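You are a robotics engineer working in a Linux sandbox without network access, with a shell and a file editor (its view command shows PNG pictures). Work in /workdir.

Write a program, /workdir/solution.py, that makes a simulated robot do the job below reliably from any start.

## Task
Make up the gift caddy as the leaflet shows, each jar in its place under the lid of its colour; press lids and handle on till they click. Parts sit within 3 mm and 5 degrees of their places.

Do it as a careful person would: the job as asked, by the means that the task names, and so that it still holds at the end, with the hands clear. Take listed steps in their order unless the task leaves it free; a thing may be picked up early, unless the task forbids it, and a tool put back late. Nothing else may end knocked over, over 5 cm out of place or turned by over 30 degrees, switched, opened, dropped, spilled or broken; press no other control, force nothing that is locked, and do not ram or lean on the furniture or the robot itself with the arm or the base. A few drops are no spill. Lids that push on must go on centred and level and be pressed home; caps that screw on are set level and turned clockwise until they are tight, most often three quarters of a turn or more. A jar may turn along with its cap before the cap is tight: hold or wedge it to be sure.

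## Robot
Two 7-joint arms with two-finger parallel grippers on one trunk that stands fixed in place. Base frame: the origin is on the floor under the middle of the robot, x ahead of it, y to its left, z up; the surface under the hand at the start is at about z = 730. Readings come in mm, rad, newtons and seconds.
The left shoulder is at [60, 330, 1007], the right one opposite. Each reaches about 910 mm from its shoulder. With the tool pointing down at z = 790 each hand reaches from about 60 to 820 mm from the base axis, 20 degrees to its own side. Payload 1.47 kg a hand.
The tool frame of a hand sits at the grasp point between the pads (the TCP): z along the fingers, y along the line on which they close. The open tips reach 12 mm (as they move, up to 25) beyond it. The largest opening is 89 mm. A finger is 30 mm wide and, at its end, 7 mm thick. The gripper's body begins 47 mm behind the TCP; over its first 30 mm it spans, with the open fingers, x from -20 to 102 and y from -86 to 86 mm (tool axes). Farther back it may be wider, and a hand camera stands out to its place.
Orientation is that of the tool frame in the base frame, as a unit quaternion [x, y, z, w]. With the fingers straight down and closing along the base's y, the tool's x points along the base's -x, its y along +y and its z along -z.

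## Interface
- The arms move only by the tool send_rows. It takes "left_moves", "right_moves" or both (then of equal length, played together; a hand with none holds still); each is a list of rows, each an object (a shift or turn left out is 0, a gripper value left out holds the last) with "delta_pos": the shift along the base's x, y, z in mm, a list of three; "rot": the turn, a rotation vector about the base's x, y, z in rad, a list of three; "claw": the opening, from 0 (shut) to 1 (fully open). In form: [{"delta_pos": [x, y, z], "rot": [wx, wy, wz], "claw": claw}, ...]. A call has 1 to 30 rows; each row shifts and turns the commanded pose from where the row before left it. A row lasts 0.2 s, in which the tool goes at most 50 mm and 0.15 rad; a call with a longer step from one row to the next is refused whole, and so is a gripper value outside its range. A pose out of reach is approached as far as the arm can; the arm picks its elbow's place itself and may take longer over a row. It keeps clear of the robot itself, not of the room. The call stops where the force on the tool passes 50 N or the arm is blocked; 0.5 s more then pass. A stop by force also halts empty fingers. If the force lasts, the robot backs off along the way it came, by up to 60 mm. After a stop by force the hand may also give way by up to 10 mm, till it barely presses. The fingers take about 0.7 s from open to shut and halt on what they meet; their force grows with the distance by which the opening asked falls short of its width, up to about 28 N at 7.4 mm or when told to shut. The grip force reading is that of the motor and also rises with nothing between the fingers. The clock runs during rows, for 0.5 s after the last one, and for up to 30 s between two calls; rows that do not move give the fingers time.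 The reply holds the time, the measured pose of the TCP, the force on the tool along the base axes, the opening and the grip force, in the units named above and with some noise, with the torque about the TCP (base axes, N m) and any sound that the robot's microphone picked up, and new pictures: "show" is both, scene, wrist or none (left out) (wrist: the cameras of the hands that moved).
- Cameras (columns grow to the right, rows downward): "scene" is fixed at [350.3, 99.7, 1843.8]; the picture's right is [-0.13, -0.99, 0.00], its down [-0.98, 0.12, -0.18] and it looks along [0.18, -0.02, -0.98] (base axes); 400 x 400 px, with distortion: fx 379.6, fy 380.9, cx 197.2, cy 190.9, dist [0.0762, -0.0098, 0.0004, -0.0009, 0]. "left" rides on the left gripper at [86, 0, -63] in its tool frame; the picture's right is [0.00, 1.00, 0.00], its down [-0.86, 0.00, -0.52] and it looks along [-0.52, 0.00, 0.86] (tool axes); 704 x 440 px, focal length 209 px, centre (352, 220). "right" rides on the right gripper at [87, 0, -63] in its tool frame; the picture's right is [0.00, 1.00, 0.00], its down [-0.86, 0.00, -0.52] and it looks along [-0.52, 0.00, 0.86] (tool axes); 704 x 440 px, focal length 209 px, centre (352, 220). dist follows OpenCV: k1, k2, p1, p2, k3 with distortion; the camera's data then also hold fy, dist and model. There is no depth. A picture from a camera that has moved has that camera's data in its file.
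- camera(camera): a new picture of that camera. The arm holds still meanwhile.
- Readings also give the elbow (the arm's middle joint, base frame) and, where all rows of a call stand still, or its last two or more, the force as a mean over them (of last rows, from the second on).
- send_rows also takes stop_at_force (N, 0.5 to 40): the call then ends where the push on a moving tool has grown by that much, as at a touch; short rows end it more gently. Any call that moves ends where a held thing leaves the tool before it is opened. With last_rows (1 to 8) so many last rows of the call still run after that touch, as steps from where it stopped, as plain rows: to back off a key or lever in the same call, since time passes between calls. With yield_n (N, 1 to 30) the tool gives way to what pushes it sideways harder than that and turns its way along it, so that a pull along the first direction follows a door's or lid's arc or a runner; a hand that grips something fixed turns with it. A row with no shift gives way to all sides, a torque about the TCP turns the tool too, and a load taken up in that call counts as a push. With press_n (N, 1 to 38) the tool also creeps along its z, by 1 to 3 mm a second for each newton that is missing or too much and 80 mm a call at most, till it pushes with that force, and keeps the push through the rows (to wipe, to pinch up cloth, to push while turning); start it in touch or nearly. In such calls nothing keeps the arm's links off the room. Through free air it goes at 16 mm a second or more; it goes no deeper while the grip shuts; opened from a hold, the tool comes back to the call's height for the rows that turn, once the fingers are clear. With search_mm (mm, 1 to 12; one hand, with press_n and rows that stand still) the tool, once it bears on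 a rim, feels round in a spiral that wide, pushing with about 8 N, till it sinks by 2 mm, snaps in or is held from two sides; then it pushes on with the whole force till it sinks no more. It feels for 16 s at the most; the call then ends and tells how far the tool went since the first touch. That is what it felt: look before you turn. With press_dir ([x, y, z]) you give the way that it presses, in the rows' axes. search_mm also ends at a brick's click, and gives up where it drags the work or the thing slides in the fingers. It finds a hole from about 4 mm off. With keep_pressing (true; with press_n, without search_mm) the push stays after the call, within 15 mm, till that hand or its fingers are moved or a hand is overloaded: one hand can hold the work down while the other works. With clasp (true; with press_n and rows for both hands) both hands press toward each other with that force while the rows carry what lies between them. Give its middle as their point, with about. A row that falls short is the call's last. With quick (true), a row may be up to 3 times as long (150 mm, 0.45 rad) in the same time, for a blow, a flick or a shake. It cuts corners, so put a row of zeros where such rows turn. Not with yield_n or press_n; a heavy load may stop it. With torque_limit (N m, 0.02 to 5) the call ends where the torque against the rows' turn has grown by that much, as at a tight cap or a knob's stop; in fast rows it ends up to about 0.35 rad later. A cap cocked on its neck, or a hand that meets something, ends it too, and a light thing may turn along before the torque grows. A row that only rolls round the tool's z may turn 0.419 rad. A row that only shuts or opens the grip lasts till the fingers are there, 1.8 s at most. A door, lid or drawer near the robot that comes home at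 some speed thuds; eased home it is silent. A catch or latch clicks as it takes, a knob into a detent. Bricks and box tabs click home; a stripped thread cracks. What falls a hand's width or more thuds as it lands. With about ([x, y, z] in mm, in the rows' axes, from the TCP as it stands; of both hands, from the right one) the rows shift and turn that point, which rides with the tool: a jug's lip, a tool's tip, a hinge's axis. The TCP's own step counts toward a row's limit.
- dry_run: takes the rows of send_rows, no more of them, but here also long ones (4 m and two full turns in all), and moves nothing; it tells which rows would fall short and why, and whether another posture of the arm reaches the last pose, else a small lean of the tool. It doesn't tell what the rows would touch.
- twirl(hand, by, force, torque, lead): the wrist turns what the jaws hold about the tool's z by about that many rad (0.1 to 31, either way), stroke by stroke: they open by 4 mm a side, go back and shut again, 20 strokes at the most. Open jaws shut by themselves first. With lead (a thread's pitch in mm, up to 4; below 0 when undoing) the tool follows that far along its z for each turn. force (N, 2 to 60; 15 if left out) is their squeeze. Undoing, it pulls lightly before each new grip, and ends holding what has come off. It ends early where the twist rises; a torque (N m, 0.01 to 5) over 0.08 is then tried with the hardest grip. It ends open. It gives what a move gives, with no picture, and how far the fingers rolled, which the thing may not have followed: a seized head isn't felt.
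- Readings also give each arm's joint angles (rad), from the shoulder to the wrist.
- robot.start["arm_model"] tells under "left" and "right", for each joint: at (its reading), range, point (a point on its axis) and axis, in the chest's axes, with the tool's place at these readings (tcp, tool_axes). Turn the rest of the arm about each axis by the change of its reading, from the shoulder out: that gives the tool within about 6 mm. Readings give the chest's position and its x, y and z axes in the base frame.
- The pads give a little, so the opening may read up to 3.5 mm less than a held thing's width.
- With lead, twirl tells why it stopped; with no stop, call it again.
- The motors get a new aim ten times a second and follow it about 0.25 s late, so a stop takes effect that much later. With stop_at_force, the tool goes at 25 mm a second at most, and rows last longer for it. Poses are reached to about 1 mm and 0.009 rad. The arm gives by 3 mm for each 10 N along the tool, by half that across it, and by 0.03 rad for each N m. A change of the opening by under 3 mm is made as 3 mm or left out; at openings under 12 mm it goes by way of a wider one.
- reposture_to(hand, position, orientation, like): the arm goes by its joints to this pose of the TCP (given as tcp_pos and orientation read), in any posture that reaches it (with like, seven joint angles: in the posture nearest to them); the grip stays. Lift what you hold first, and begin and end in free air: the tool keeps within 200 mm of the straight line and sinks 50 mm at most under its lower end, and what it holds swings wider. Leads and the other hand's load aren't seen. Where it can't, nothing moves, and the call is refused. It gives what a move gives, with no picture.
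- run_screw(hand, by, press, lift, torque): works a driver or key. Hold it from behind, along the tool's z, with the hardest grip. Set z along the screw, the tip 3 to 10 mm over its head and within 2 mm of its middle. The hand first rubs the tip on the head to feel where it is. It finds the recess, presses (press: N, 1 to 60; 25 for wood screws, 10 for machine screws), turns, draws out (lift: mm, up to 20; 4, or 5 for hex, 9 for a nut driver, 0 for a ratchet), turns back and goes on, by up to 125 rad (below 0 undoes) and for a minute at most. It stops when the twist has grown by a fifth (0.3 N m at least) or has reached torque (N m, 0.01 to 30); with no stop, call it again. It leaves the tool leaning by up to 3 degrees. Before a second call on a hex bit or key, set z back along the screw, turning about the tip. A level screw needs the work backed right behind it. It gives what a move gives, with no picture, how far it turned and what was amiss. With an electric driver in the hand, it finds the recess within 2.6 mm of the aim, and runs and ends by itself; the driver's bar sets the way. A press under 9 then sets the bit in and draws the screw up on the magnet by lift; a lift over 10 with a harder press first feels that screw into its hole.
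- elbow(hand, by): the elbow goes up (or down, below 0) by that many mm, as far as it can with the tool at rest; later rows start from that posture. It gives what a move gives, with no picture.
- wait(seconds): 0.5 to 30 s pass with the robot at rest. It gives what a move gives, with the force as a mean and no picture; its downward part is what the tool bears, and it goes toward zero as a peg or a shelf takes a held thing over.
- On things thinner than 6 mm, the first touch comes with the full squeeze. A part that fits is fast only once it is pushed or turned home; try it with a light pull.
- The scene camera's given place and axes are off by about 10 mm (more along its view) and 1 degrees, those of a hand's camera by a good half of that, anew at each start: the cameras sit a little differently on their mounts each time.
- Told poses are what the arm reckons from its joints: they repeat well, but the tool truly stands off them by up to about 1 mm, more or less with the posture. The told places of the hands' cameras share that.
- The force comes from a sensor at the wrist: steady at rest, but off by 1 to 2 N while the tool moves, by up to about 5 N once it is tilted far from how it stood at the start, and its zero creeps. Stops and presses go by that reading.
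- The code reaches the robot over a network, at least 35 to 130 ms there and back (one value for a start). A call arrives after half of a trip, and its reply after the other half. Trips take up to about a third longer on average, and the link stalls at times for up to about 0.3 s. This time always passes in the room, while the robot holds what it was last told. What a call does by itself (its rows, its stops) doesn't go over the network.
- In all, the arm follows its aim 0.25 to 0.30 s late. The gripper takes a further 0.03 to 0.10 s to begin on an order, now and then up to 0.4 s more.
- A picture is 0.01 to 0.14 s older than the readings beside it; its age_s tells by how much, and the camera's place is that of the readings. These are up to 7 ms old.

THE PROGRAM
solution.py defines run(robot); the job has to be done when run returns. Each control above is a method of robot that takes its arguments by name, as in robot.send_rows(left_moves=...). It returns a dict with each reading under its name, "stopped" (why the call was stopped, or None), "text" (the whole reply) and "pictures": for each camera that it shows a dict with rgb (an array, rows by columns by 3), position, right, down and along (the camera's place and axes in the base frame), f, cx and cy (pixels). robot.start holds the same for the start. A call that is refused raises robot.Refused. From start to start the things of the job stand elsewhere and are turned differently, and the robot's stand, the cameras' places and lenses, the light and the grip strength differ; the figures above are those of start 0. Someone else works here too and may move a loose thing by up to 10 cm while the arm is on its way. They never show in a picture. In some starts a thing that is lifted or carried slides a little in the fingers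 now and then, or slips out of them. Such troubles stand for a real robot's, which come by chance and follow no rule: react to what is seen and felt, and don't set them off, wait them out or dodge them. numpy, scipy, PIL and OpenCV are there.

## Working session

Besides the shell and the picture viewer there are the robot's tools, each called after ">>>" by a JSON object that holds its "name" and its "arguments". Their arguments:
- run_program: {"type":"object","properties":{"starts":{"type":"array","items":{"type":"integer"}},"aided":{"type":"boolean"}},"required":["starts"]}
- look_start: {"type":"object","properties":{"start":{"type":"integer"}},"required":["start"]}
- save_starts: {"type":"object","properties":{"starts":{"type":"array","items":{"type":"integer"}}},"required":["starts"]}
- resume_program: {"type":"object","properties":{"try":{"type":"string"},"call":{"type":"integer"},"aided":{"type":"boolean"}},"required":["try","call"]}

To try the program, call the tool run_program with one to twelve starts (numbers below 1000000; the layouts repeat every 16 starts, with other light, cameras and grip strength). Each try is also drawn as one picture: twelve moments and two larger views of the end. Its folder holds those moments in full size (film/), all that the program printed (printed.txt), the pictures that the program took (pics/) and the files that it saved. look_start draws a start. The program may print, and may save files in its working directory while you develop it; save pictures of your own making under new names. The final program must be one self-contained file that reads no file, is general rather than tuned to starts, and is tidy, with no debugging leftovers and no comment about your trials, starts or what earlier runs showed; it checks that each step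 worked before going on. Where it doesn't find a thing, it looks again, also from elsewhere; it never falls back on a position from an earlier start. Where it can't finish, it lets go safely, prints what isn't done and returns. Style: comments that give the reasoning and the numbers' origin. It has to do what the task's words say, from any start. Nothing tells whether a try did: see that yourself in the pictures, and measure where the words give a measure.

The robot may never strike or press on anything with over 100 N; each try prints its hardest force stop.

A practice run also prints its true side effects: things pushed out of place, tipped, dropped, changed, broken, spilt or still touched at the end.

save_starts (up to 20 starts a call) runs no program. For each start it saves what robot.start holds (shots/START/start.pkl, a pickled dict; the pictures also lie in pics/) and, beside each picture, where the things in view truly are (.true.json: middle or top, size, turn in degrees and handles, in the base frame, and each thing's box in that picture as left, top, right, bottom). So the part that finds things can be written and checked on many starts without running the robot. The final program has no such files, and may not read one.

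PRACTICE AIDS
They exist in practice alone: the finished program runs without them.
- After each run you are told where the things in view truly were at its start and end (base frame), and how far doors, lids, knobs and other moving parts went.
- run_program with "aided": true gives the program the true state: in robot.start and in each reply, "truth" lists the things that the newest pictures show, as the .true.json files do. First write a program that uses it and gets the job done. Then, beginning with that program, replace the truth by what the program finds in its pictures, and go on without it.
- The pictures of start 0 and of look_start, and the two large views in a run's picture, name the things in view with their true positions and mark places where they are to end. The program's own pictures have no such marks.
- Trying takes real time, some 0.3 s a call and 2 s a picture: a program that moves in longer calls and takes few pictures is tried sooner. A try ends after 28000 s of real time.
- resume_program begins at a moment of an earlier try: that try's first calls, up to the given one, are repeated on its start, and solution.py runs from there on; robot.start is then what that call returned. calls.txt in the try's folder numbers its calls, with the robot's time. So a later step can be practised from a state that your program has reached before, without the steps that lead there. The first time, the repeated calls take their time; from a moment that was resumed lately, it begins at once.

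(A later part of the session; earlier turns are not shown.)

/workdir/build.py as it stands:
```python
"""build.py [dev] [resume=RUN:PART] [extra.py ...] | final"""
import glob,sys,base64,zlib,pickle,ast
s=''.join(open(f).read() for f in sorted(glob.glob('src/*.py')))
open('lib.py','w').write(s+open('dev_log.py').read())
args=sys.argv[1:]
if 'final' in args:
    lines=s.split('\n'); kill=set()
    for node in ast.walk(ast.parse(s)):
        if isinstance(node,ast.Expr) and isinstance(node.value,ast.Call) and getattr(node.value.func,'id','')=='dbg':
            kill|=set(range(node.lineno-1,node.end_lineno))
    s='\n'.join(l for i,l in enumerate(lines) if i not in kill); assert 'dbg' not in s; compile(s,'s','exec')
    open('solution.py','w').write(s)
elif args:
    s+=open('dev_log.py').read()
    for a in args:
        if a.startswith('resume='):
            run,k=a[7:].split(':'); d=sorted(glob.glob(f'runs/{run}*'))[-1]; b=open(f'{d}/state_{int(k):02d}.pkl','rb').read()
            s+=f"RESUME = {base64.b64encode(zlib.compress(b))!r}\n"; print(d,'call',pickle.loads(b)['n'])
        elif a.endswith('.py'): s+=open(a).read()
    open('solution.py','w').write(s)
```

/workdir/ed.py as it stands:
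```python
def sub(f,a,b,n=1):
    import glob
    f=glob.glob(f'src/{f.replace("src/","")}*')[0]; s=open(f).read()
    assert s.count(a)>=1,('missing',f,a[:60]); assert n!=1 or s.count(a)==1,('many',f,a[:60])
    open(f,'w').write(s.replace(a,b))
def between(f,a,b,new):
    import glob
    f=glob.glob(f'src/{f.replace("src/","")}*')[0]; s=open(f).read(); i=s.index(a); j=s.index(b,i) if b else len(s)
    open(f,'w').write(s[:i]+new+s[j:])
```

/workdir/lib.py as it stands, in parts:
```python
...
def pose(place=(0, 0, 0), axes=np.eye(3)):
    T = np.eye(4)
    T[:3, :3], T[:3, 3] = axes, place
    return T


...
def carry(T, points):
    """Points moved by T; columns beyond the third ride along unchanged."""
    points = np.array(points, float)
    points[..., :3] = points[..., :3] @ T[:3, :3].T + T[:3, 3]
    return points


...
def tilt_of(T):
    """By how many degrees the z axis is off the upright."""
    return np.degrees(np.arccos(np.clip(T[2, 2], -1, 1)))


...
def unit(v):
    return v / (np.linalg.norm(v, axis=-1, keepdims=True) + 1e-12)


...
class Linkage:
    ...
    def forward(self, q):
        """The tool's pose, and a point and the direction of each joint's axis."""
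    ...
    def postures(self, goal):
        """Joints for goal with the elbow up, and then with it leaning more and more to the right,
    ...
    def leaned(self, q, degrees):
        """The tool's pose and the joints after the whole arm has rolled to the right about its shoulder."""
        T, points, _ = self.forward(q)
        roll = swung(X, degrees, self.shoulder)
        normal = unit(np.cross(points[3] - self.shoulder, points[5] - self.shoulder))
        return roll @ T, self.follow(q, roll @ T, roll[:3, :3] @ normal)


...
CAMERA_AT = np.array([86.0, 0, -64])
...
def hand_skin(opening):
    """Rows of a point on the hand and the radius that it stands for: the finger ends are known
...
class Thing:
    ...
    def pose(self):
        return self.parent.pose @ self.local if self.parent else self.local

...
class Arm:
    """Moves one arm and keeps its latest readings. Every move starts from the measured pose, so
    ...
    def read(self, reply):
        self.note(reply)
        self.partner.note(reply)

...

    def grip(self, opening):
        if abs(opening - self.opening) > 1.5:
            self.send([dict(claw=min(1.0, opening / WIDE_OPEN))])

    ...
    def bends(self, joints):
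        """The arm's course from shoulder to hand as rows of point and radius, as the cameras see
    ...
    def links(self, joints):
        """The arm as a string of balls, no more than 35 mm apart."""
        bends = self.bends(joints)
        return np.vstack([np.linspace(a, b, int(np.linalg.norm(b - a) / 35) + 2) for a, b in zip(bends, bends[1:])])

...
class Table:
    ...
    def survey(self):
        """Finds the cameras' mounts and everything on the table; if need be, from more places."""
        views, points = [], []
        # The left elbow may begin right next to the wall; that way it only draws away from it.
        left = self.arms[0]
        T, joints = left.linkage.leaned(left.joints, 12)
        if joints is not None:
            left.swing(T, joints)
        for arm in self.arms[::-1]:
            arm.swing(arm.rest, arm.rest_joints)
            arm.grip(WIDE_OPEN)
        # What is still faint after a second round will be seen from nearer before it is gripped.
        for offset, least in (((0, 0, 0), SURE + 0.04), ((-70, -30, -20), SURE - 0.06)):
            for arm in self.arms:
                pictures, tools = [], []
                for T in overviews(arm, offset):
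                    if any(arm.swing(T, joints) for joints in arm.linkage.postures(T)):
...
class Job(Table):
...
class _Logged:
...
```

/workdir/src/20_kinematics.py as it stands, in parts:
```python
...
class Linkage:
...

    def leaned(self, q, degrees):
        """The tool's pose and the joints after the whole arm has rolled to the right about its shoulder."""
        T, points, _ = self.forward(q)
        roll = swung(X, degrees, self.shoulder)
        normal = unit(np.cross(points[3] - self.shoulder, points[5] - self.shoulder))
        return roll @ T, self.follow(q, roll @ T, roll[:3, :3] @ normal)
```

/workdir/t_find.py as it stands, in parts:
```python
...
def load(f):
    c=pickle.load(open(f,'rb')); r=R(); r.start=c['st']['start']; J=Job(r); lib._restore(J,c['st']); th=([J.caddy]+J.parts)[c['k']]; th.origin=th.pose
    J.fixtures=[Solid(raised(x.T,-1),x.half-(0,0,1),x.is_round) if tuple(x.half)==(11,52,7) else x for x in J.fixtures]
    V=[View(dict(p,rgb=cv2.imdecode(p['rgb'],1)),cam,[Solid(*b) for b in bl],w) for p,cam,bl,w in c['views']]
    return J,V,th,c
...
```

View /workdir/runs/032_start52/film.png

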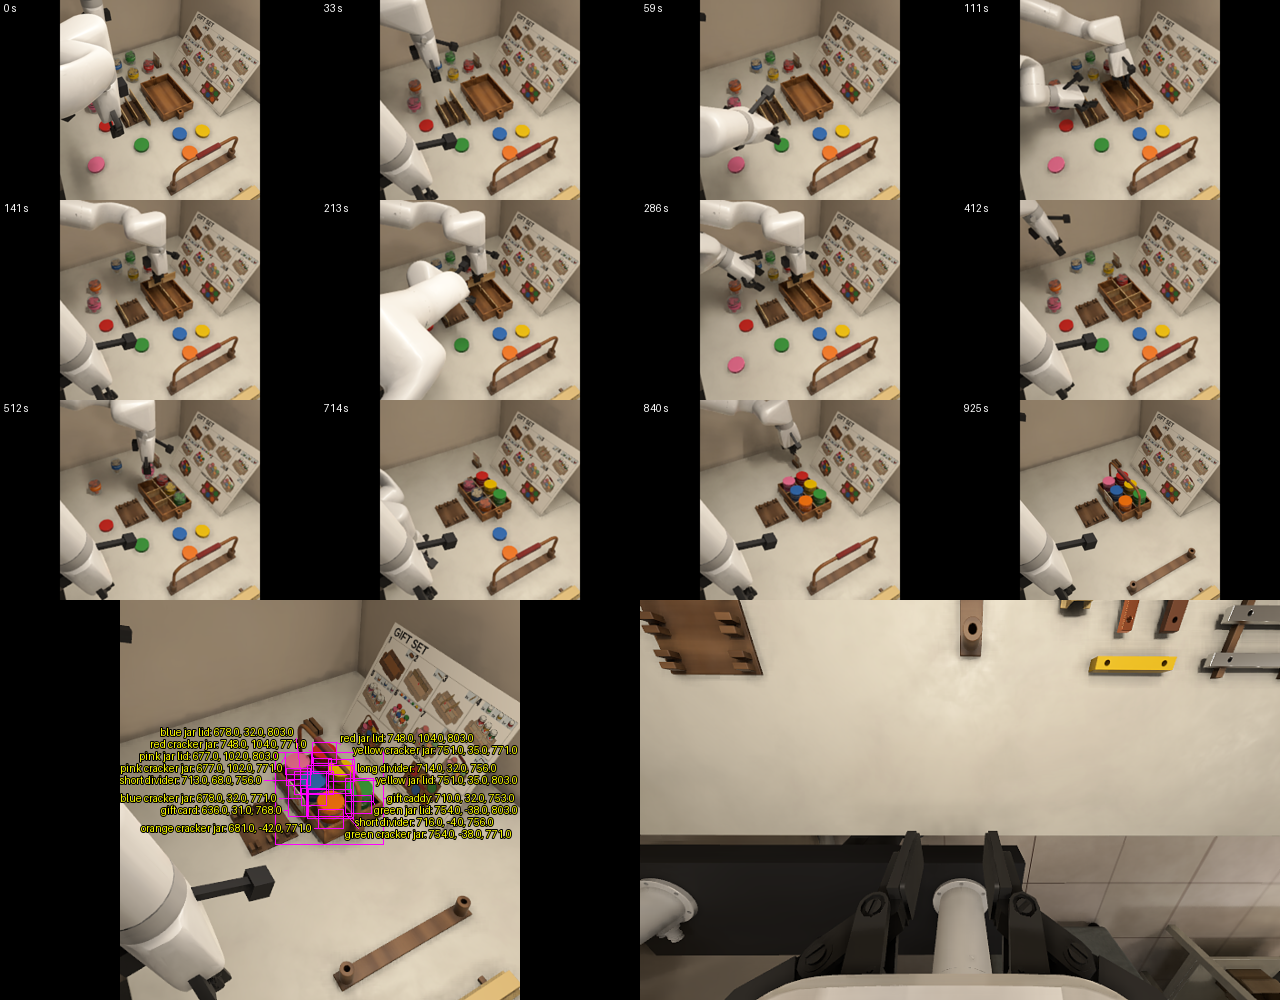

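```bash
cd /workdir && cat > tmp/start_swing.py <<'EOF'
import sys,glob,pickle,numpy as np
sys.path.insert(0,'.')
from lib import *
np.set_printoptions(precision=2,suppress=True,linewidth=200)
seen={}
for d in sorted(glob.glob('runs/0[1-9]*')):
    s=int(d.split('start')[1])
    try:
        f=open(d+'/log.pkl','rb'); L=[pickle.load(f) for _ in range(4)]
        st=pickle.load(open(d+'/state_00.pkl','rb'))
    except Exception as e: continue
    if L[1][0]!='reposture_to': continue
    seen[s]=(d,L,st)
out={}
for s,(d,L,st) in sorted(seen.items()):
    class R: start=L[0][2]
    a=Arm(R,'left')
    wall=st['fixtures'][-2]; wy=wall[0][1,3]-wall[1][1]
    qs=[np.array(r['left_joint angles']) for n,k,r in L if isinstance(r,dict)]
    def my(q): l=a.links(q); return (l[:,1]+l[:,3]).max()
    seg=lambda A,B: max(my(q) for q in np.linspace(A,B,20))
    print(s,'wall',round(wy),'start',round(my(qs[0])),'lean',round(seg(qs[0],qs[1])),'->',round(my(qs[1])),'swing',round(seg(qs[1],a.rest_joints)),'end',round(my(qs[-1])),qs[0],qs[-1] if s==52 else '')
    out[s]=(dict((k,v) for k,v in L[0][2].items() if k not in('truth',)),wy)
print(a.rest_joints)
pickle.dump(out,open('tmp/starts.pkl','wb'))
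EOF
python tmp/start_swing.py
```

```text
0 wall 548 start 521 lean 521 -> 461 swing 484 end 439 [ 1.18 -0.28 -0.76  1.97 -0.2   1.38 -2.67] 
1 wall 546 start 543 lean 543 -> 543 swing 545 end 392 [ 0.89 -0.44 -0.46  2.13 -0.19  1.41 -2.65] 
2 wall 496 start 494 lean 494 -> 435 swing 439 end 440 [ 0.45 -0.34 -0.09  2.16 -0.03  1.32 -2.77] 
3 wall 546 start 540 lean 540 -> 481 swing 486 end 438 [ 0.92 -0.34 -0.73  2.15 -0.24  1.26 -2.85] 
4 wall 496 start 504 lean 504 -> 445 swing 445 end 442 [ 0.7  -0.23 -0.49  2.19 -0.12  1.16 -2.87] 
5 wall 546 start 552 lean 552 -> 552 swing 552 end 392 [ 0.66 -0.56 -0.34  2.23 -0.18  1.46 -2.75] 
6 wall 546 start 539 lean 539 -> 485 swing 485 end 441 [ 0.54 -0.56 -0.26  2.21 -0.14  1.48 -2.81] 
7 wall 546 start 545 lean 545 -> 545 swing 546 end 392 [ 0.73 -0.42 -0.59  2.29 -0.24  1.21 -2.88] 
8 wall 546 start 537 lean 537 -> 537 swing 537 end 392 [ 0.53 -0.55 -0.25  2.23 -0.13  1.45 -2.81] 
9 wall 646 start 596 lean 596 -> 553 swing 596 end 443 [ 1.78 -0.55 -1.5   1.74 -0.55  1.46 -2.78] 
10 wall 546 start 539 lean 539 -> 480 swing 488 end 439 [ 0.98 -0.33 -0.76  2.22 -0.24  1.18 -2.79] 
11 wall 596 start 573 lean 573 -> 516 swing 517 end 441 [ 0.87 -0.52 -0.67  2.18 -0.32  1.4  -2.81] 
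12 wall 548 start 516 lean 516 -> 456 swing 461 end 441 [ 0.66 -0.38 -0.27  2.15 -0.1   1.35 -2.72] 
13 wall 598 start 602 lean 602 -> 548 swing 548 end 445 [ 1.02 -0.69 -0.57  2.19 -0.35  1.56 -2.58] 
14 wall 546 start 539 lean 539 -> 478 swing 489 end 441 [ 0.93 -0.41 -0.48  2.06 -0.19  1.46 -2.63] 
15 wall 498 start 487 lean 487 -> 429 swing 439 end 441 [ 0.39 -0.21 -0.21  2.22 -0.05  1.13 -2.94] 
16 wall 546 start 498 lean 498 -> 438 swing 442 end 442 [ 0.68 -0.28 -0.26  2.16 -0.07  1.25 -2.68] 
17 wall 546 start 487 lean 487 -> 439 swing 439 end 442 [-0.17 -0.    0.03  2.01  0.    1.13  3.  ] 
18 wall 496 start 496 lean 496 -> 442 swing 478 end 441 [-0.48  0.25  0.65  1.74 -0.16  1.2  -2.93] 
19 wall 546 start 487 lean 487 -> 424 swing 439 end 441 [-0.18 -0.02  0.05  1.81  0.    1.35  3.  ] 
20 wall 496 start 500 lean 500 -> 440 swing 445 end 441 [ 0.68 -0.29 -0.26  2.13 -0.08  1.3  -2.69] 
21 wall 546 start 530 lean 530 -> 473 swing 474 end 442 [ 0.62 -0.46 -0.28  2.16 -0.13  1.43 -2.75] 
22 wall 546 start 398 lean 398 -> 392 swing 439 end 439 [-1.28 -0.5   1.12  2.18  0.47  1.24  2.76] 
23 wall 548 start 392 lean 392 -> 392 swing 539 end 443 [ 1.31  1.12 -2.03  1.86  0.99  1.83  2.41] 
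24 wall 548 start 522 lean 522 -> 462 swing 471 end 441 [ 0.95 -0.3  -0.6   2.16 -0.18  1.24 -2.72] 
25 wall 648 start 559 lean 559 -> 500 swing 517 end 445 [ 1.15 -0.44 -0.73  2.05 -0.29  1.44 -2.63] 
26 wall 546 start 542 lean 542 -> 482 swing 504 end 442 [ 1.11 -0.41 -0.6   2.02 -0.23  1.46 -2.57] 
27 wall 598 start 591 lean 591 -> 539 swing 539 end 443 [ 0.95 -0.62 -0.61  2.14 -0.34  1.54 -2.69] 
28 wall 546 start 533 lean 533 -> 473 swing 486 end 440 [ 0.94 -0.39 -0.48  2.04 -0.18  1.45 -2.63] 
29 wall 598 start 448 lean 448 -> 392 swing 439 end 441 [-1.53 -0.47  1.18  2.    0.44  1.36  2.65] 
30 wall 544 start 529 lean 529 -> 472 swing 472 end 441 [ 0.56 -0.49 -0.24  2.19 -0.12  1.43 -2.79] 
31 wall 496 start 501 lean 501 -> 443 swing 443 end 442 [ 0.77 -0.18 -0.61  2.08 -0.11  1.21 -2.93] 
32 wall 546 start 533 lean 533 -> 475 swing 476 end 441 [ 0.62 -0.48 -0.29  2.22 -0.13  1.38 -2.75] 
33 wall 546 start 537 lean 537 -> 478 swing 480 end 440 [ 0.65 -0.48 -0.31  2.18 -0.14  1.43 -2.74] 
34 wall 496 start 494 lean 494 -> 435 swing 439 end 443 [ 0.46 -0.34 -0.09  2.1  -0.03  1.37 -2.76] 
35 wall 546 start 526 lean 526 -> 467 swing 469 end 437 [ 0.64 -0.44 -0.28  2.16 -0.12  1.4  -2.74] 
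36 wall 496 start 392 lean 392 -> 392 swing 439 end 442 [-1.87 -0.54  1.66  1.81  0.55  1.32  2.79] 
37 wall 548 start 520 lean 520 -> 462 swing 462 end 441 [ 0.56 -0.39 -0.32  2.29 -0.13  1.23 -2.84] 
38 wall 546 start 550 lean 550 -> 492 swing 497 end 441 [ 0.87 -0.48 -0.45  2.11 -0.2   1.47 -2.66] 
39 wall 546 start 512 lean 512 -> 452 swing 457 end 442 [ 0.67 -0.35 -0.28  2.2  -0.1   1.28 -2.71] 
40 wall 546 start 548 lean 548 -> 489 swing 492 end 440 [ 0.76 -0.5  -0.39  2.14 -0.18  1.48 -2.7 ] 
41 wall 646 start 564 lean 564 -> 505 swing 527 end 445 [ 1.25 -0.45 -0.81  2.12 -0.33  1.36 -2.58] 
42 wall 546 start 534 lean 534 -> 477 swing 478 end 441 [ 0.62 -0.48 -0.29  2.25 -0.14  1.36 -2.75] 
43 wall 596 start 595 lean 595 -> 538 swing 552 end 442 [ 1.32 -0.55 -0.99  2.17 -0.46  1.32 -2.61] 
44 wall 548 start 516 lean 516 -> 456 swing 461 end 441 [ 0.65 -0.38 -0.27  2.13 -0.1   1.38 -2.72] 
45 wall 596 start 542 lean 542 -> 486 swing 486 end 442 [ 0.59 -0.55 -0.29  2.25 -0.15  1.42 -2.78] 
46 wall 546 start 499 lean 499 -> 439 swing 439 end 441 [ 0.6  -0.21 -0.42  2.2  -0.1   1.13 -2.92] 
47 wall 494 start 503 lean 503 -> 446 swing 446 end 442 [ 0.42 -0.31 -0.28  2.21 -0.09  1.23 -2.96] 
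48 wall 546 start 558 lean 558 -> 499 swing 505 end 440 [ 0.96 -0.45 -0.66  2.21 -0.28  1.3  -2.72] 
49 wall 546 start 417 lean 417 -> 392 swing 439 end 441 [-1.44 -0.52  1.11  1.95  0.47  1.46  2.69] 
50 wall 496 start 504 lean 504 -> 444 swing 444 end 441 [ 0.85 -0.24 -0.51  2.06 -0.12  1.29 -2.76] 
51 wall 546 start 551 lean 551 -> 494 swing 495 end 441 [ 0.74 -0.52 -0.38  2.15 -0.19  1.48 -2.71] 
52 wall 496 start 462 lean 462 -> 410 swing 523 end 508 [ 0.08  0.03  0.11  1.95 -0.    1.16 -2.95] [ 0.58 -0.25 -0.46  2.29  0.06  1.12 -1.66]
53 wall 546 start 506 lean 506 -> 446 swing 446 end 442 [ 0.82 -0.21 -0.61  2.1  -0.13  1.22 -2.88] 
54 wall 548 start 557 lean 557 -> 498 swing 501 end 441 [ 0.85 -0.52 -0.45  2.13 -0.21  1.48 -2.67] 
55 wall 548 start 510 lean 510 -> 450 swing 451 end 442 [ 0.69 -0.3  -0.38  2.2  -0.12  1.22 -2.78] 
56 wall 546 start 537 lean 537 -> 480 swing 480 end 440 [ 0.6  -0.51 -0.28  2.18 -0.14  1.46 -2.77] 
57 wall 648 start 562 lean 562 -> 504 swing 518 end 445 [ 1.12 -0.46 -0.71  2.04 -0.29  1.47 -2.64] 
[-0.15 -0.82  0.16  2.71  0.14  1.08 -0.09]
```

>>> {"name": "save_starts", "arguments": {"starts": [1000,1001,1002,1003,1004,1005,1006,1007,1008,1009,1010,1011,1012,1013,1014,1015,1016,1017,1018,1019]}}

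```text
shots/1000: start.pkl, pics/000_scene.true.json, pics/000_right.true.json, pics/000_left.true.json
shots/1001: start.pkl, pics/000_scene.true.json, pics/000_right.true.json, pics/000_left.true.json
shots/1002: start.pkl, pics/000_scene.true.json, pics/000_right.true.json, pics/000_left.true.json
shots/1003: start.pkl, pics/000_scene.true.json, pics/000_right.true.json, pics/000_left.true.json
shots/1004: start.pkl, pics/000_scene.true.json, pics/000_right.true.json, pics/000_left.true.json
shots/1005: start.pkl, pics/000_scene.true.json, pics/000_right.true.json, pics/000_left.true.json
shots/1006: start.pkl, pics/000_scene.true.json, pics/000_right.true.json, pics/000_left.true.json
shots/1007: start.pkl, pics/000_scene.true.json, pics/000_right.true.json, pics/000_left.true.json
shots/1008: start.pkl, pics/000_scene.true.json, pics/000_right.true.json, pics/000_left.true.json
shots/1009: start.pkl, pics/000_scene.true.json, pics/000_right.true.json, pics/000_left.true.json
shots/1010: start.pkl, pics/000_scene.true.json, pics/000_right.true.json, pics/000_left.true.json
shots/1011: start.pkl, pics/000_scene.true.json, pics/000_right.true.json, pics/000_left.true.json
shots/1012: start.pkl, pics/000_scene.true.json, pics/000_right.true.json, pics/000_left.true.json
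shots/1013: start.pkl, pics/000_scene.true.json, pics/000_right.true.json, pics/000_left.true.json
shots/1014: start.pkl, pics/000_scene.true.json, pics/000_right.true.json, pics/000_left.true.json
shots/1015: start.pkl, pics/000_scene.true.json, pics/000_right.true.json, pics/000_left.true.json
shots/1016: start.pkl, pics/000_scene.true.json, pics/000_right.true.json, pics/000_left.true.json
shots/1017: start.pkl, pics/000_scene.true.json, pics/000_right.true.json, pics/000_left.true.json
shots/1018: start.pkl, pics/000_scene.true.json, pics/000_right.true.json, pics/000_left.true.json
shots/1019: start.pkl, pics/000_scene.true.json, pics/000_right.true.json, pics/000_left.true.json
```

```bash
cd /workdir && ls shots | tr '\n' ' '; du -sh shots runs; df -h . | tail -1
```

```text
0 1 10 1000 1001 1002 1003 1004 1005 1006 1007 1008 1009 1010 1011 1012 1013 1014 1015 1016 1017 1018 1019 11 12 13 14 15 2 3 4 5 6 7 8 9 119M	shots
9.1G	runs
/dev/vda        252G   12G   71G  14% /
```

>>> {"name": "save_starts", "arguments": {"starts": [1020,1021,1022,1023,1024,1025,1026,1027,1028,1029,1030,1031,1032,1033,1034,1035,1036,1037,1038,1039]}}

```text
shots/1020: start.pkl, pics/000_scene.true.json, pics/000_right.true.json, pics/000_left.true.json
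shots/1021: start.pkl, pics/000_scene.true.json, pics/000_right.true.json, pics/000_left.true.json
shots/1022: start.pkl, pics/000_scene.true.json, pics/000_right.true.json, pics/000_left.true.json
shots/1023: start.pkl, pics/000_scene.true.json, pics/000_right.true.json, pics/000_left.true.json
shots/1024: start.pkl, pics/000_scene.true.json, pics/000_right.true.json, pics/000_left.true.json
shots/1025: start.pkl, pics/000_scene.true.json, pics/000_right.true.json, pics/000_left.true.json
shots/1026: start.pkl, pics/000_scene.true.json, pics/000_right.true.json, pics/000_left.true.json
shots/1027: start.pkl, pics/000_scene.true.json, pics/000_right.true.json, pics/000_left.true.json
shots/1028: start.pkl, pics/000_scene.true.json, pics/000_right.true.json, pics/000_left.true.json
shots/1029: start.pkl, pics/000_scene.true.json, pics/000_right.true.json, pics/000_left.true.json
shots/1030: start.pkl, pics/000_scene.true.json, pics/000_right.true.json, pics/000_left.true.json
shots/1031: start.pkl, pics/000_scene.true.json, pics/000_right.true.json, pics/000_left.true.json
shots/1032: start.pkl, pics/000_scene.true.json, pics/000_right.true.json, pics/000_left.true.json
shots/1033: start.pkl, pics/000_scene.true.json, pics/000_right.true.json, pics/000_left.true.json
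shots/1034: start.pkl, pics/000_scene.true.json, pics/000_right.true.json, pics/000_left.true.json
shots/1035: start.pkl, pics/000_scene.true.json, pics/000_right.true.json, pics/000_left.true.json
shots/1036: start.pkl, pics/000_scene.true.json, pics/000_right.true.json, pics/000_left.true.json
shots/1037: start.pkl, pics/000_scene.true.json, pics/000_right.true.json, pics/000_left.true.json
shots/1038: start.pkl, pics/000_scene.true.json, pics/000_right.true.json, pics/000_left.true.json
shots/1039: start.pkl, pics/000_scene.true.json, pics/000_right.true.json, pics/000_left.true.json
```

>>> {"name": "save_starts", "arguments": {"starts": [1040,1041,1042,1043,1044,1045,1046,1047,1048,1049,1050,1051,1052,1053,1054,1055,1056,1057,1058,1059]}}

```text
shots/1040: start.pkl, pics/000_scene.true.json, pics/000_right.true.json, pics/000_left.true.json
shots/1041: start.pkl, pics/000_scene.true.json, pics/000_right.true.json, pics/000_left.true.json
shots/1042: start.pkl, pics/000_scene.true.json, pics/000_right.true.json, pics/000_left.true.json
shots/1043: start.pkl, pics/000_scene.true.json, pics/000_right.true.json, pics/000_left.true.json
shots/1044: start.pkl, pics/000_scene.true.json, pics/000_right.true.json, pics/000_left.true.json
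shots/1045: start.pkl, pics/000_scene.true.json, pics/000_right.true.json, pics/000_left.true.json
shots/1046: start.pkl, pics/000_scene.true.json, pics/000_right.true.json, pics/000_left.true.json
shots/1047: start.pkl, pics/000_scene.true.json, pics/000_right.true.json, pics/000_left.true.json
shots/1048: start.pkl, pics/000_scene.true.json, pics/000_right.true.json, pics/000_left.true.json
shots/1049: start.pkl, pics/000_scene.true.json, pics/000_right.true.json, pics/000_left.true.json
shots/1050: start.pkl, pics/000_scene.true.json, pics/000_right.true.json, pics/000_left.true.json
shots/1051: start.pkl, pics/000_scene.true.json, pics/000_right.true.json, pics/000_left.true.json
shots/1052: start.pkl, pics/000_scene.true.json, pics/000_right.true.json, pics/000_left.true.json
shots/1053: start.pkl, pics/000_scene.true.json, pics/000_right.true.json, pics/000_left.true.json
shots/1054: start.pkl, pics/000_scene.true.json, pics/000_right.true.json, pics/000_left.true.json
shots/1055: start.pkl, pics/000_scene.true.json, pics/000_right.true.json, pics/000_left.true.json
shots/1056: start.pkl, pics/000_scene.true.json, pics/000_right.true.json, pics/000_left.true.json
shots/1057: start.pkl, pics/000_scene.true.json, pics/000_right.true.json, pics/000_left.true.json
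shots/1058: start.pkl, pics/000_scene.true.json, pics/000_right.true.json, pics/000_left.true.json
shots/1059: start.pkl, pics/000_scene.true.json, pics/000_right.true.json, pics/000_left.true.json
```

```bash
cd /workdir && cat > tmp/sw2.py <<'EOF'
import sys,glob,pickle,numpy as np
sys.path.insert(0,'.')
from lib import *
np.set_printoptions(precision=2,suppress=True,linewidth=200)
S=pickle.load(open('tmp/starts.pkl','rb')); W={s%16:w for s,(st,w) in S.items()}
for d in glob.glob('shots/1???'):
    s=int(d[6:]); S[s]=(pickle.load(open(d+'/start.pkl','rb')),W[s%16])
for s,(st,wy) in sorted(S.items()):
    class R: start=st
    a=Arm(R,'left'); L=a.linkage
    def my(q): l=a.links(q); return (l[:,1]+l[:,3]).max()
    def path(*qs): return [q for A,B in zip(qs,qs[1:]) for q in np.linspace(A,B,int(np.abs(A-B).max()/0.04)+2)[1:]]
    def ext(*qs): 
        if any(q is None for q in qs): return 999
        return round(max(map(my,path(a.joints,*qs,a.rest_joints))))
    lean=L.leaned(a.joints,12)[1]
    up=next(L.postures(a.pose),None)
    r=Arm(R,'right')
    e=[ext(),ext(lean),ext(up),ext(lean,up)]
    if min(e)>wy-35 and min(e)>my(a.joints)-3 or e[1]>max(my(a.joints),460): print(s,round(wy),round(my(a.joints)),e,a.joints,a.pose[:3,3].round(),up)
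print(L.limits.T)
EOF
python tmp/sw2.py
```

```text
4 496 504 [516, 502, 999, 999] [ 0.7  -0.23 -0.49  2.19 -0.12  1.16 -2.87] [467. 259. 991.] None
15 498 487 [493, 485, 999, 999] [ 0.39 -0.21 -0.21  2.22 -0.05  1.13 -2.94] [464. 264. 979.] None
18 496 496 [494, 494, 999, 999] [-0.48  0.25  0.65  1.74 -0.16  1.2  -2.93] [591. 276. 980.] None
23 548 392 [544, 546, 999, 999] [ 1.31  1.12 -2.03  1.86  0.99  1.83  2.41] [ 508.  315. 1039.] None
31 496 501 [519, 500, 999, 999] [ 0.77 -0.18 -0.61  2.08 -0.11  1.21 -2.93] [ 490.  279. 1007.] None
50 496 504 [522, 502, 999, 999] [ 0.85 -0.24 -0.51  2.06 -0.12  1.29 -2.76] [ 462.  216. 1034.] None
52 496 462 [467, 525, 473, 473] [ 0.08  0.03  0.11  1.95 -0.    1.16 -2.95] [534. 237. 986.] [ 0.2   0.03 -0.    1.95 -0.    1.16 -2.95]
1000 546 515 [532, 513, 999, 999] [ 0.94 -0.27 -0.59  2.17 -0.16  1.2  -2.72] [ 453.  216. 1002.] None
1007 494 499 [502, 496, 999, 999] [ 0.42 -0.28 -0.28  2.26 -0.08  1.15 -2.96] [451. 286. 985.] None
1010 496 501 [514, 499, 999, 999] [ 0.7  -0.22 -0.46  2.12 -0.1   1.22 -2.86] [ 471.  251. 1010.] None
1011 546 392 [536, 542, 590, 600] [ 1.31  1.18 -1.96  2.03  1.04  1.71  2.3 ] [498. 348. 979.] [-1.56 -0.61  1.28  2.09  0.61  1.3   2.62]
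1015 548 414 [590, 593, 673, 683] [ 1.18  1.11 -2.07  1.83  0.97  1.88  2.27] [ 499.  370. 1058.] [-1.62 -0.58  1.19  1.89  0.54  1.5   2.6 ]
1022 546 524 [539, 521, 999, 999] [ 0.99 -0.27 -0.74  2.16 -0.2   1.19 -2.79] [469. 255. 996.] None
1023 494 499 [501, 496, 999, 999] [ 0.41 -0.28 -0.27  2.26 -0.08  1.15 -2.96] [451. 285. 986.] None
1027 546 513 [513, 999, 999, 999] [ 0.43 -0.36 -0.35  2.14 -0.13  1.34 -3.02] [ 441.  326. 1048.] None
1028 496 502 [525, 501, 999, 999] [ 0.9  -0.19 -0.64  2.15 -0.13  1.16 -2.82] [478. 239. 988.] None
1031 548 392 [559, 561, 621, 627] [ 1.33  1.15 -2.1   1.98  0.95  1.84  2.29] [ 473.  347. 1039.] [-1.42 -0.62  1.07  2.04  0.54  1.45  2.63]
1039 494 494 [501, 492, 999, 999] [ 0.47 -0.23 -0.3   2.21 -0.07  1.15 -2.93] [463. 269. 987.] None
1040 546 518 [535, 515, 999, 999] [ 0.95 -0.25 -0.71  2.18 -0.18  1.16 -2.81] [470. 253. 986.] None
1042 496 431 [530, 521, 522, 524] [ 1.46  0.28 -1.63  1.92  0.29  1.25  2.88] [ 536.  349. 1007.] [-1.76 -0.58  1.43  1.89  0.59  1.38  2.65]
1044 496 502 [515, 500, 999, 999] [ 0.7  -0.23 -0.46  2.1  -0.1   1.24 -2.86] [ 471.  250. 1021.] None
1055 494 476 [492, 476, 999, 999] [ 0.45 -0.09 -0.29  2.05 -0.03  1.19 -2.97] [503. 264. 999.] None
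[[-3.05 -2.02 -3.05 -0.05 -3.05 -1.66 -3.05]
 [ 3.05  2.06  3.05  3.16  3.05  3.11  3.05]]
```

```bash
cd /workdir && cat > tmp/sw3.py <<'EOF'
import sys,glob,pickle,time,numpy as np
sys.path.insert(0,'.')
from lib import *
np.set_printoptions(precision=2,suppress=True,linewidth=200)
S=pickle.load(open('tmp/starts.pkl','rb')); W={s%16:w for s,(st,w) in S.items()}
for d in glob.glob('shots/1???'):
    s=int(d[6:]); S[s]=(pickle.load(open(d+'/start.pkl','rb')),W[s%16])
def plan(self):
    def cost(via):
        way = np.vstack([np.linspace(self.joints, via, 9)[1:], np.linspace(via, self.rest_joints, 9)[1:]])
        tools = [self.linkage.forward(q)[0] for q in way]
        balls = [np.vstack([self.bends(q), (*carry(T, CAMERA_AT), 55)]) for q, T in zip(way, tools)]
        out = np.array([(b[:, 1] + b[:, 3]).max() for b in balls])
        return np.exp((out - 440) / 20).sum() + np.exp([(950 - T[2, 3]) / 20 for T in tools]).sum()
    middle = (2 * self.joints + self.rest_joints) / 3
    vias = [middle + np.r_[off, 0, 0, 0, 0] for off in itertools.product((-0.6, -0.3, 0, 0.3, 0.6), repeat=3)]
    return sorted(vias, key=cost)
for s,(st,wy) in sorted(S.items())[int(sys.argv[1])::2]:
    class R: start=st
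    a=Arm(R,'left'); L=a.linkage
    def my(q): l=np.vstack([a.links(q),carry(L.forward(q)[0],hand_skin(89))]); return (l[:,1]+l[:,3]).max()
    def path(*qs): return [q for A,B in zip(qs,qs[1:]) for q in np.linspace(A,B,int(np.abs(A-B).max()/0.04)+2)[1:]]
    t=time.time(); via=plan(a)[0]; t=time.time()-t
    P=path(a.joints,via,a.rest_joints); E=np.array([my(q) for q in P]); Z=np.array([L.forward(q)[0][:3,3] for q in P])
    peak=max([E[i] for i in range(1,len(E)) if E[i]>E[i-1]],default=0)
    print(s,round(wy),'start',round(my(a.joints)),E[:12:3].round(),'peak',round(peak),'!!!'*int(peak>wy-25),'z',Z[:,2].min().round(),'y',Z[:,1].min().round(),'x',Z[:,0].min().round(),Z[:,0].max().round(),(via-(2*a.joints+a.rest_joints)/3)[:3],round(t,1))
EOF
export OMP_NUM_THREADS=1; python tmp/sw3.py 0 > tmp/o0.txt & python tmp/sw3.py 1 > tmp/o1.txt; wait; sort -n tmp/o0.txt tmp/o1.txt | awk 'NR%5==0 || /!!!/ || /^(52|23|1011|1015|1031|1042) /'
```

```text
4 496 start 504 [504. 502. 499. 493.] peak 439  z 980.0 y 260.0 x 350.0 465.0 [-0.6  0.   0.6] 0.3
9 646 start 596 [590. 571. 550. 528.] peak 519  z 974.0 y -60.0 x 203.0 551.0 [0.6 0.6 0.6] 0.3
14 546 start 539 [535. 523. 512. 500.] peak 453  z 964.0 y 211.0 x 350.0 412.0 [-0.6  0.3  0.6] 0.3
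15 498 start 487 [488. 486. 482. 473.] peak 488 !!! z 980.0 y 265.0 x 350.0 463.0 [-0.6 -0.3  0.6] 0.3
19 546 start 487 [480. 468. 456. 443.] peak 439  z 980.0 y 209.0 x 350.0 526.0 [-0.3 -0.6  0.6] 0.3
23 548 start 408 [413. 421. 416. 416.] peak 516  z 907.0 y 137.0 x 350.0 506.0 [ 0.3 -0.3  0.3] 0.3
24 548 start 522 [518. 506. 492. 479.] peak 487  z 919.0 y 21.0 x 227.0 444.0 [0.3 0.3 0.6] 0.3
29 598 start 481 [468. 427. 392. 392.] peak 439  z 980.0 y 164.0 x 350.0 493.0 [ 0.3 -0.6  0.3] 0.3
31 496 start 501 [498. 489. 479. 468.] peak 481 !!! z 908.0 y 23.0 x 262.0 485.0 [0.3 0.3 0.6] 0.3
34 496 start 494 [492. 486. 477. 467.] peak 439  z 980.0 y 202.0 x 350.0 417.0 [-0.6  0.   0.6] 0.3
39 546 start 512 [508. 497. 486. 475.] peak 439  z 913.0 y 204.0 x 350.0 416.0 [-0.6  0.3  0.6] 0.3
44 548 start 516 [512. 500. 488. 477.] peak 439  z 934.0 y 212.0 x 350.0 412.0 [-0.6  0.3  0.6] 0.3
49 546 start 446 [434. 396. 392. 392.] peak 439  z 980.0 y 140.0 x 350.0 485.0 [ 0.3 -0.6  0.3] 0.3
50 496 start 504 [501. 491. 482. 472.] peak 472 !!! z 923.0 y 72.0 x 314.0 458.0 [0.  0.3 0.6] 0.3
52 496 start 462 [463. 462. 456. 444.] peak 463  z 980.0 y 239.0 x 350.0 532.0 [-0.6 -0.6  0.6] 0.3
54 548 start 557 [550. 529. 509. 492.] peak 457  z 876.0 y 243.0 x 350.0 394.0 [-0.6  0.6  0.6] 0.3
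1001 648 start 425 [417. 394. 392. 392.] peak 439  z 980.0 y 180.0 x 350.0 541.0 [ 0.3 -0.6  0. ] 0.3
1006 546 start 548 [544. 533. 521. 509.] peak 0  z 932.0 y 292.0 x 350.0 446.0 [-0.6  0.3  0.6] 0.3
1011 546 start 441 [446. 455. 455. 457.] peak 519  z 882.0 y 227.0 x 349.0 494.0 [ 0.3 -0.3  0. ] 0.3
1015 548 start 464 [467. 468. 460. 448.] peak 507  z 894.0 y 83.0 x 331.0 499.0 [ 0.3 -0.3  0.6] 0.3
1016 546 start 509 [508. 504. 498. 490.] peak 439  z 980.0 y 257.0 x 350.0 452.0 [-0.6  0.   0.6] 0.3
1021 596 start 602 [595. 572. 547. 520.] peak 504  z 883.0 y 23.0 x 165.0 446.0 [0.6 0.6 0.6] 0.3
1026 496 start 505 [501. 491. 481. 472.] peak 439  z 946.0 y 193.0 x 350.0 421.0 [-0.6  0.3  0.6] 0.3
1028 496 start 502 [499. 490. 481. 472.] peak 476 !!! z 898.0 y 85.0 x 325.0 473.0 [0.  0.3 0.6] 0.3
1031 548 start 441 [446. 453. 449. 443.] peak 516  z 888.0 y 161.0 x 338.0 471.0 [ 0.3 -0.3  0.3] 0.3
1036 548 start 558 [550. 528. 507. 489.] peak 457  z 878.0 y 256.0 x 348.0 386.0 [-0.6  0.6  0.6] 0.3
1041 546 start 545 [540. 525. 511. 496.] peak 0  z 961.0 y 242.0 x 350.0 395.0 [-0.6  0.3  0.6] 0.3
1042 496 start 442 [444. 449. 454. 462.] peak 495 !!! z 936.0 y 305.0 x 350.0 534.0 [-0.6  0.   0.6] 0.3
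1046 548 start 534 [528. 512. 496. 481.] peak 439  z 948.0 y 265.0 x 350.0 381.0 [-0.6  0.3  0.6] 0.3
1051 596 start 597 [589. 565. 541. 518.] peak 456  z 902.0 y 279.0 x 342.0 367.0 [-0.6  0.6  0.6] 0.3
1055 494 start 476 [478. 482. 481. 477.] peak 482 !!! z 980.0 y 264.0 x 350.0 501.0 [-0.6 -0.3  0.6] 0.3
1056 546 start 512 [508. 497. 486. 475.] peak 439  z 914.0 y 202.0 x 350.0 416.0 [-0.6  0.3  0.6] 0.3
```

```bash
cd /workdir && cat > tmp/sw4.py <<'EOF'
import sys,glob,pickle,time,numpy as np
sys.path.insert(0,'.')
from lib import *
np.set_printoptions(precision=2,suppress=True,linewidth=200)
S=pickle.load(open('tmp/starts.pkl','rb')); W={s%16:w for s,(st,w) in S.items()}
for d in glob.glob('shots/1???'):
    s=int(d[6:]); S[s]=(pickle.load(open(d+'/start.pkl','rb')),W[s%16])
for h,q4 in [eval(x) for x in sys.argv[1:]]:
  rows=[]
  for s,(st,wy) in sorted(S.items()):
    class R: start=st
    a=Arm(R,'left'); L=a.linkage
    def my(q): l=np.vstack([a.links(q),carry(L.forward(q)[0],hand_skin(89))]); return (l[:,1]+l[:,3]).max()
    via=np.array([0,0,h,q4,0,np.pi-q4,a.joints[6]/2])
    def seg(A,B):
        P=np.linspace(A,B,int(np.abs(A-B).max()/0.05)+2); Z=np.array([L.forward(q)[0][:3,3] for q in P]); u=unit(Z[-1]-Z[0])
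        return [my(q) for q in P],min(Z[0,2],Z[-1,2])-Z[:,2].min(),np.linalg.norm(np.cross(Z-Z[0],u),axis=1).max(),Z[:,2].min(),Z[:,1].min()
    A,B=seg(a.joints,via),seg(via,a.rest_joints); E=np.array(A[0]+B[0])
    peak=max([E[i] for i in range(1,len(E)) if E[i]>E[i-1]],default=0)
    rows.append((s,wy,E[0],E[1]-E[0] if E[0]>wy-15 else -99,peak,max(A[1],B[1]),max(A[2],B[2]),min(A[3],B[3]),min(A[4],B[4])))
  R=np.array(rows); print(h,q4,L.forward(via)[0][:3,3],tilt_of(L.forward(via)[0]))
  for k,name,sg in ((3,'first step',1),(4,'peak',1),(5,'sink',1),(6,'off line',1),(7,'z',-1),(8,'y',-1)):
    o=np.argsort(-sg*R[:,k])[:6]; print('  ',name,[(int(R[i,0]),round(R[i,k],1).item()) for i in o])
EOF
export OMP_NUM_THREADS=1; python tmp/sw4.py 0.4,1.9 0.6,1.9 > tmp/o0.txt & python tmp/sw4.py 0.8,1.9 0.6,1.75 > tmp/o1.txt; wait; cat tmp/o0.txt tmp/o1.txt
```

```text
0.4 1.9 [ 499.93  143.74 1015.69] 180.0
   first step [(15, -2.0), (1039, -2.4), (18, -2.5), (1023, -2.6), (1007, -2.6), (31, -2.7)]
   peak [(1015, 517.5), (1031, 496.6), (1011, 478.5), (23, 470.7), (1053, 453.6), (1042, 453.5)]
   sink [(1031, 189.2), (1011, 179.6), (23, 178.1), (1015, 169.8), (1042, 50.8), (0, 0.0)]
   off line [(1031, 213.5), (1015, 207.7), (23, 204.6), (1011, 194.7), (9, 124.0), (1033, 115.4)]
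   z [(1011, 799.6), (1031, 826.8), (23, 837.7), (1015, 845.9), (1042, 955.9), (1050, 976.1)]
   y [(57, 143.6), (48, 143.6), (13, 143.6), (1041, 143.7), (1, 143.7), (1055, 143.7)]
0.6 1.9 [ 454.18   60.05 1015.69] 180.0
   first step [(15, -2.4), (1039, -2.8), (18, -2.9), (1023, -3.0), (1007, -3.0), (31, -3.1)]
   peak [(1015, 503.6), (1031, 481.6), (1011, 470.0), (23, 452.5), (1053, 446.2), (1042, 446.2)]
   sink [(1031, 201.0), (1011, 191.8), (23, 189.9), (1015, 181.3), (1042, 54.8), (0, 0.0)]
   off line [(1031, 223.6), (1015, 216.2), (23, 213.7), (1011, 210.3), (9, 132.5), (1033, 123.4)]
   z [(1011, 787.5), (1031, 815.0), (23, 825.9), (1015, 834.4), (1042, 951.9), (1050, 976.1)]
   y [(48, 59.9), (57, 59.9), (13, 59.9), (1041, 60.0), (1055, 60.0), (1, 60.0)]
0.8 1.9 [ 392.71  -12.89 1015.69] 180.0
   first step [(15, -2.9), (1039, -3.3), (18, -3.4), (1009, -3.4), (1023, -3.4), (1007, -3.5)]
   peak [(1015, 495.4), (1031, 473.4), (1011, 463.4), (23, 443.0), (1042, 441.8), (1053, 441.8)]
   sink [(1031, 211.5), (1011, 202.6), (23, 200.4), (1015, 191.7), (1042, 58.5), (16, 0.9)]
   off line [(1031, 232.2), (1015, 224.0), (23, 221.6), (1011, 220.7), (9, 141.0), (1033, 132.1)]
   z [(1011, 776.6), (1031, 804.5), (23, 815.5), (1015, 824.0), (1042, 948.2), (1050, 976.1)]
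   y [(48, -13.0), (13, -13.0), (57, -13.0), (1055, -12.9), (1041, -12.9), (10, -12.9)]
0.6 1.75 [ 455.55   59.11 1068.29] 180.0
   first step [(15, -2.4), (1039, -2.8), (18, -2.9), (1023, -3.0), (1007, -3.0), (31, -3.1)]
   peak [(1015, 496.5), (1031, 474.2), (1011, 463.5), (1053, 446.2), (1042, 446.2), (33, 446.2)]
   sink [(1031, 204.2), (1015, 202.4), (23, 192.7), (1011, 175.3), (1042, 36.3), (1058, 0.1)]
   off line [(1031, 211.5), (1015, 206.0), (23, 200.6), (1011, 198.3), (9, 132.1), (1033, 123.0)]
   z [(1011, 803.9), (1031, 834.6), (23, 845.7), (1015, 855.2), (1042, 970.3), (1050, 976.1)]
   y [(48, 59.0), (57, 59.0), (13, 59.0), (1041, 59.0), (1055, 59.0), (1, 59.1)]
```

```bash
cd /workdir && python - <<'EOF'
s=open('tmp/sw4.py').read()
s=s.replace("for h,q4 in","for h,q4,k1 in").replace("A,B=seg(a.joints,via),seg(via,a.rest_joints); E=np.array(A[0]+B[0])",
"v1=via+k1*a.joints[0]*np.array([1,0,-1,0,0,0,0]); A,B=seg(a.joints,v1),seg(via,a.rest_joints); E=np.array(A[0]+B[0]); assert abs(v1[:3]).max()<3")
s=s.replace("print(h,q4,","print(h,q4,k1,")
open('tmp/sw4.py','w').write(s)
EOF
export OMP_NUM_THREADS=1; python tmp/sw4.py 0.4,1.9,1 0.6,1.9,1 > tmp/o0.txt & python tmp/sw4.py 0.5,1.8,1 0.4,1.9,1.3 > tmp/o1.txt; wait; cat tmp/o0.txt tmp/o1.txt
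```

```text
0.4 1.9 1 [ 499.93  143.74 1015.69] 180.0
   first step [(15, -1.3), (1039, -1.5), (18, -1.5), (1023, -1.6), (1007, -1.6), (2, -1.6)]
   peak [(1015, 475.6), (1053, 453.6), (1042, 453.5), (33, 453.5), (1058, 453.5), (1049, 453.4)]
   sink [(1031, 76.1), (1015, 74.2), (23, 67.5), (1011, 64.8), (29, 28.2), (1001, 25.5)]
   off line [(1015, 103.0), (1031, 92.5), (23, 85.5), (1011, 78.5), (49, 37.2), (29, 36.3)]
   z [(1011, 914.4), (1031, 939.9), (1015, 941.5), (23, 948.3), (1050, 965.4), (22, 970.1)]
   y [(57, 143.5), (48, 143.5), (13, 143.6), (1041, 143.7), (1, 143.7), (1055, 143.7)]
0.6 1.9 1 [ 454.18   60.05 1015.69] 180.0
   first step [(15, -1.7), (1039, -1.9), (18, -2.0), (1023, -2.0), (1007, -2.0), (31, -2.1)]
   peak [(1015, 470.6), (1053, 446.2), (1042, 446.2), (33, 446.2), (1058, 446.2), (1049, 446.2)]
   sink [(1031, 96.7), (1015, 93.4), (23, 87.8), (1011, 85.9), (29, 38.5), (1001, 36.2)]
   off line [(1015, 120.3), (1031, 111.7), (23, 103.5), (1011, 99.9), (49, 51.9), (29, 51.6)]
   z [(1011, 893.3), (1031, 919.4), (1015, 922.3), (23, 928.0), (1050, 954.0), (22, 960.3)]
   y [(48, 59.9), (57, 59.9), (13, 59.9), (1041, 60.0), (1055, 60.0), (1, 60.0)]
0.5 1.8 1 [ 480.89   99.8  1050.73] 180.0
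   first step [(15, -1.5), (1039, -1.7), (18, -1.7), (1023, -1.8), (1007, -1.8), (2, -1.9)]
   peak [(1015, 469.3), (1053, 449.5), (1042, 449.5), (33, 449.5), (1058, 449.5), (1049, 449.4)]
   sink [(1015, 101.2), (1031, 92.6), (23, 83.6), (1011, 62.7), (49, 37.5), (29, 28.3)]
   off line [(1015, 106.0), (1031, 96.3), (23, 88.1), (1011, 86.5), (29, 43.9), (49, 43.2)]
   z [(1011, 916.5), (1031, 946.3), (1015, 949.5), (23, 954.9), (1050, 969.3), (22, 974.9)]
   y [(48, 99.6), (57, 99.6), (13, 99.7), (1041, 99.7), (1, 99.7), (1055, 99.7)]
0.4 1.9 1.3 [ 499.93  143.74 1015.69] 180.0
   first step [(15, -1.1), (2, -1.2), (34, -1.2), (1039, -1.2), (18, -1.2), (1023, -1.3)]
   peak [(1015, 466.7), (1053, 453.6), (1042, 453.5), (33, 453.5), (1058, 453.5), (1049, 453.4)]
   sink [(1001, 52.6), (29, 51.6), (36, 45.3), (49, 40.4), (1015, 38.2), (1031, 33.4)]
   off line [(1015, 63.9), (49, 61.5), (29, 58.9), (1001, 58.3), (36, 55.3), (1050, 48.1)]
   z [(1050, 943.4), (36, 945.3), (22, 950.8), (1011, 958.2), (1001, 963.3), (29, 964.1)]
   y [(57, 143.5), (48, 143.5), (13, 143.6), (1041, 143.7), (1, 143.7), (1055, 143.7)]
```

```bash
cd /workdir && grep -n "leaned" src/*.py *.py | grep -v -E "^(lib|solution)" ; cat > tmp/e7.py <<'EOF'
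from ed import *
between('20','\n    def leaned(',None,'')
sub('70','''    def grip(self, opening):
''','''    def draw_in(self):
        """Sets the upper arm upright, with the hand 0.4 rad toward the middle. On that way the elbow's
        lean only shrinks, whereas a direct swing to the rest may take it farther out first. An elbow
        that hangs forward comes up sideways and only then turns, or the hand would sink."""
        for turn in (1.3 * self.joints[0], 0) if self.joints[1] > 0.2 else (0,):
            joints = np.array([turn, 0, 0.4 - turn, 1.9, 0, np.pi - 1.9, self.joints[6] / 2])
            self.swing(self.linkage.forward(joints)[0], joints)

    def grip(self, opening):
''')
between('75','        # The left elbow may begin','        for arm in self.arms[::-1]','''        # The left elbow may begin right next to the wall.
        self.arms[0].draw_in()
''')
EOF
PYTHONPATH=. python tmp/e7.py && tail -5 src/20_kinematics.py && cat > x_start.py <<'EOF'

def run(robot):
    np.set_printoptions(precision=2, suppress=True, linewidth=170)
    robot = _Logged(robot); job = Job(robot); a = job.arms[0]; sw = a.swing
    def swing(T, q):
        ok = sw(T, q); print(ok, np.abs(a.joints - q).max().round(2), a.stopped or '', end='; '); return ok
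    a.swing = swing
    a.draw_in()
    for arm in job.arms[::-1]: arm.swing(arm.rest, arm.rest_joints)
EOF
python build.py dev x_start.py
```

```text
src/20_kinematics.py:76:    def leaned(self, q, degrees):
src/75_table.py:69:        T, joints = left.linkage.leaned(left.joints, 12)
            if q is not None and self.forward(q)[1][3, 1] < self.leftmost and (lean == 0 or abs(q[1]) > 0.55):
                if abs(q[2]) > np.pi / 2:
                    # Half a turn of joints 1 and 3 with joint 2 mirrored is the same posture, off the limits.
                    q[:3] = q[0] - np.pi * np.sign(q[0]), -q[1], q[2] - np.pi * np.sign(q[2])
                yield q
```

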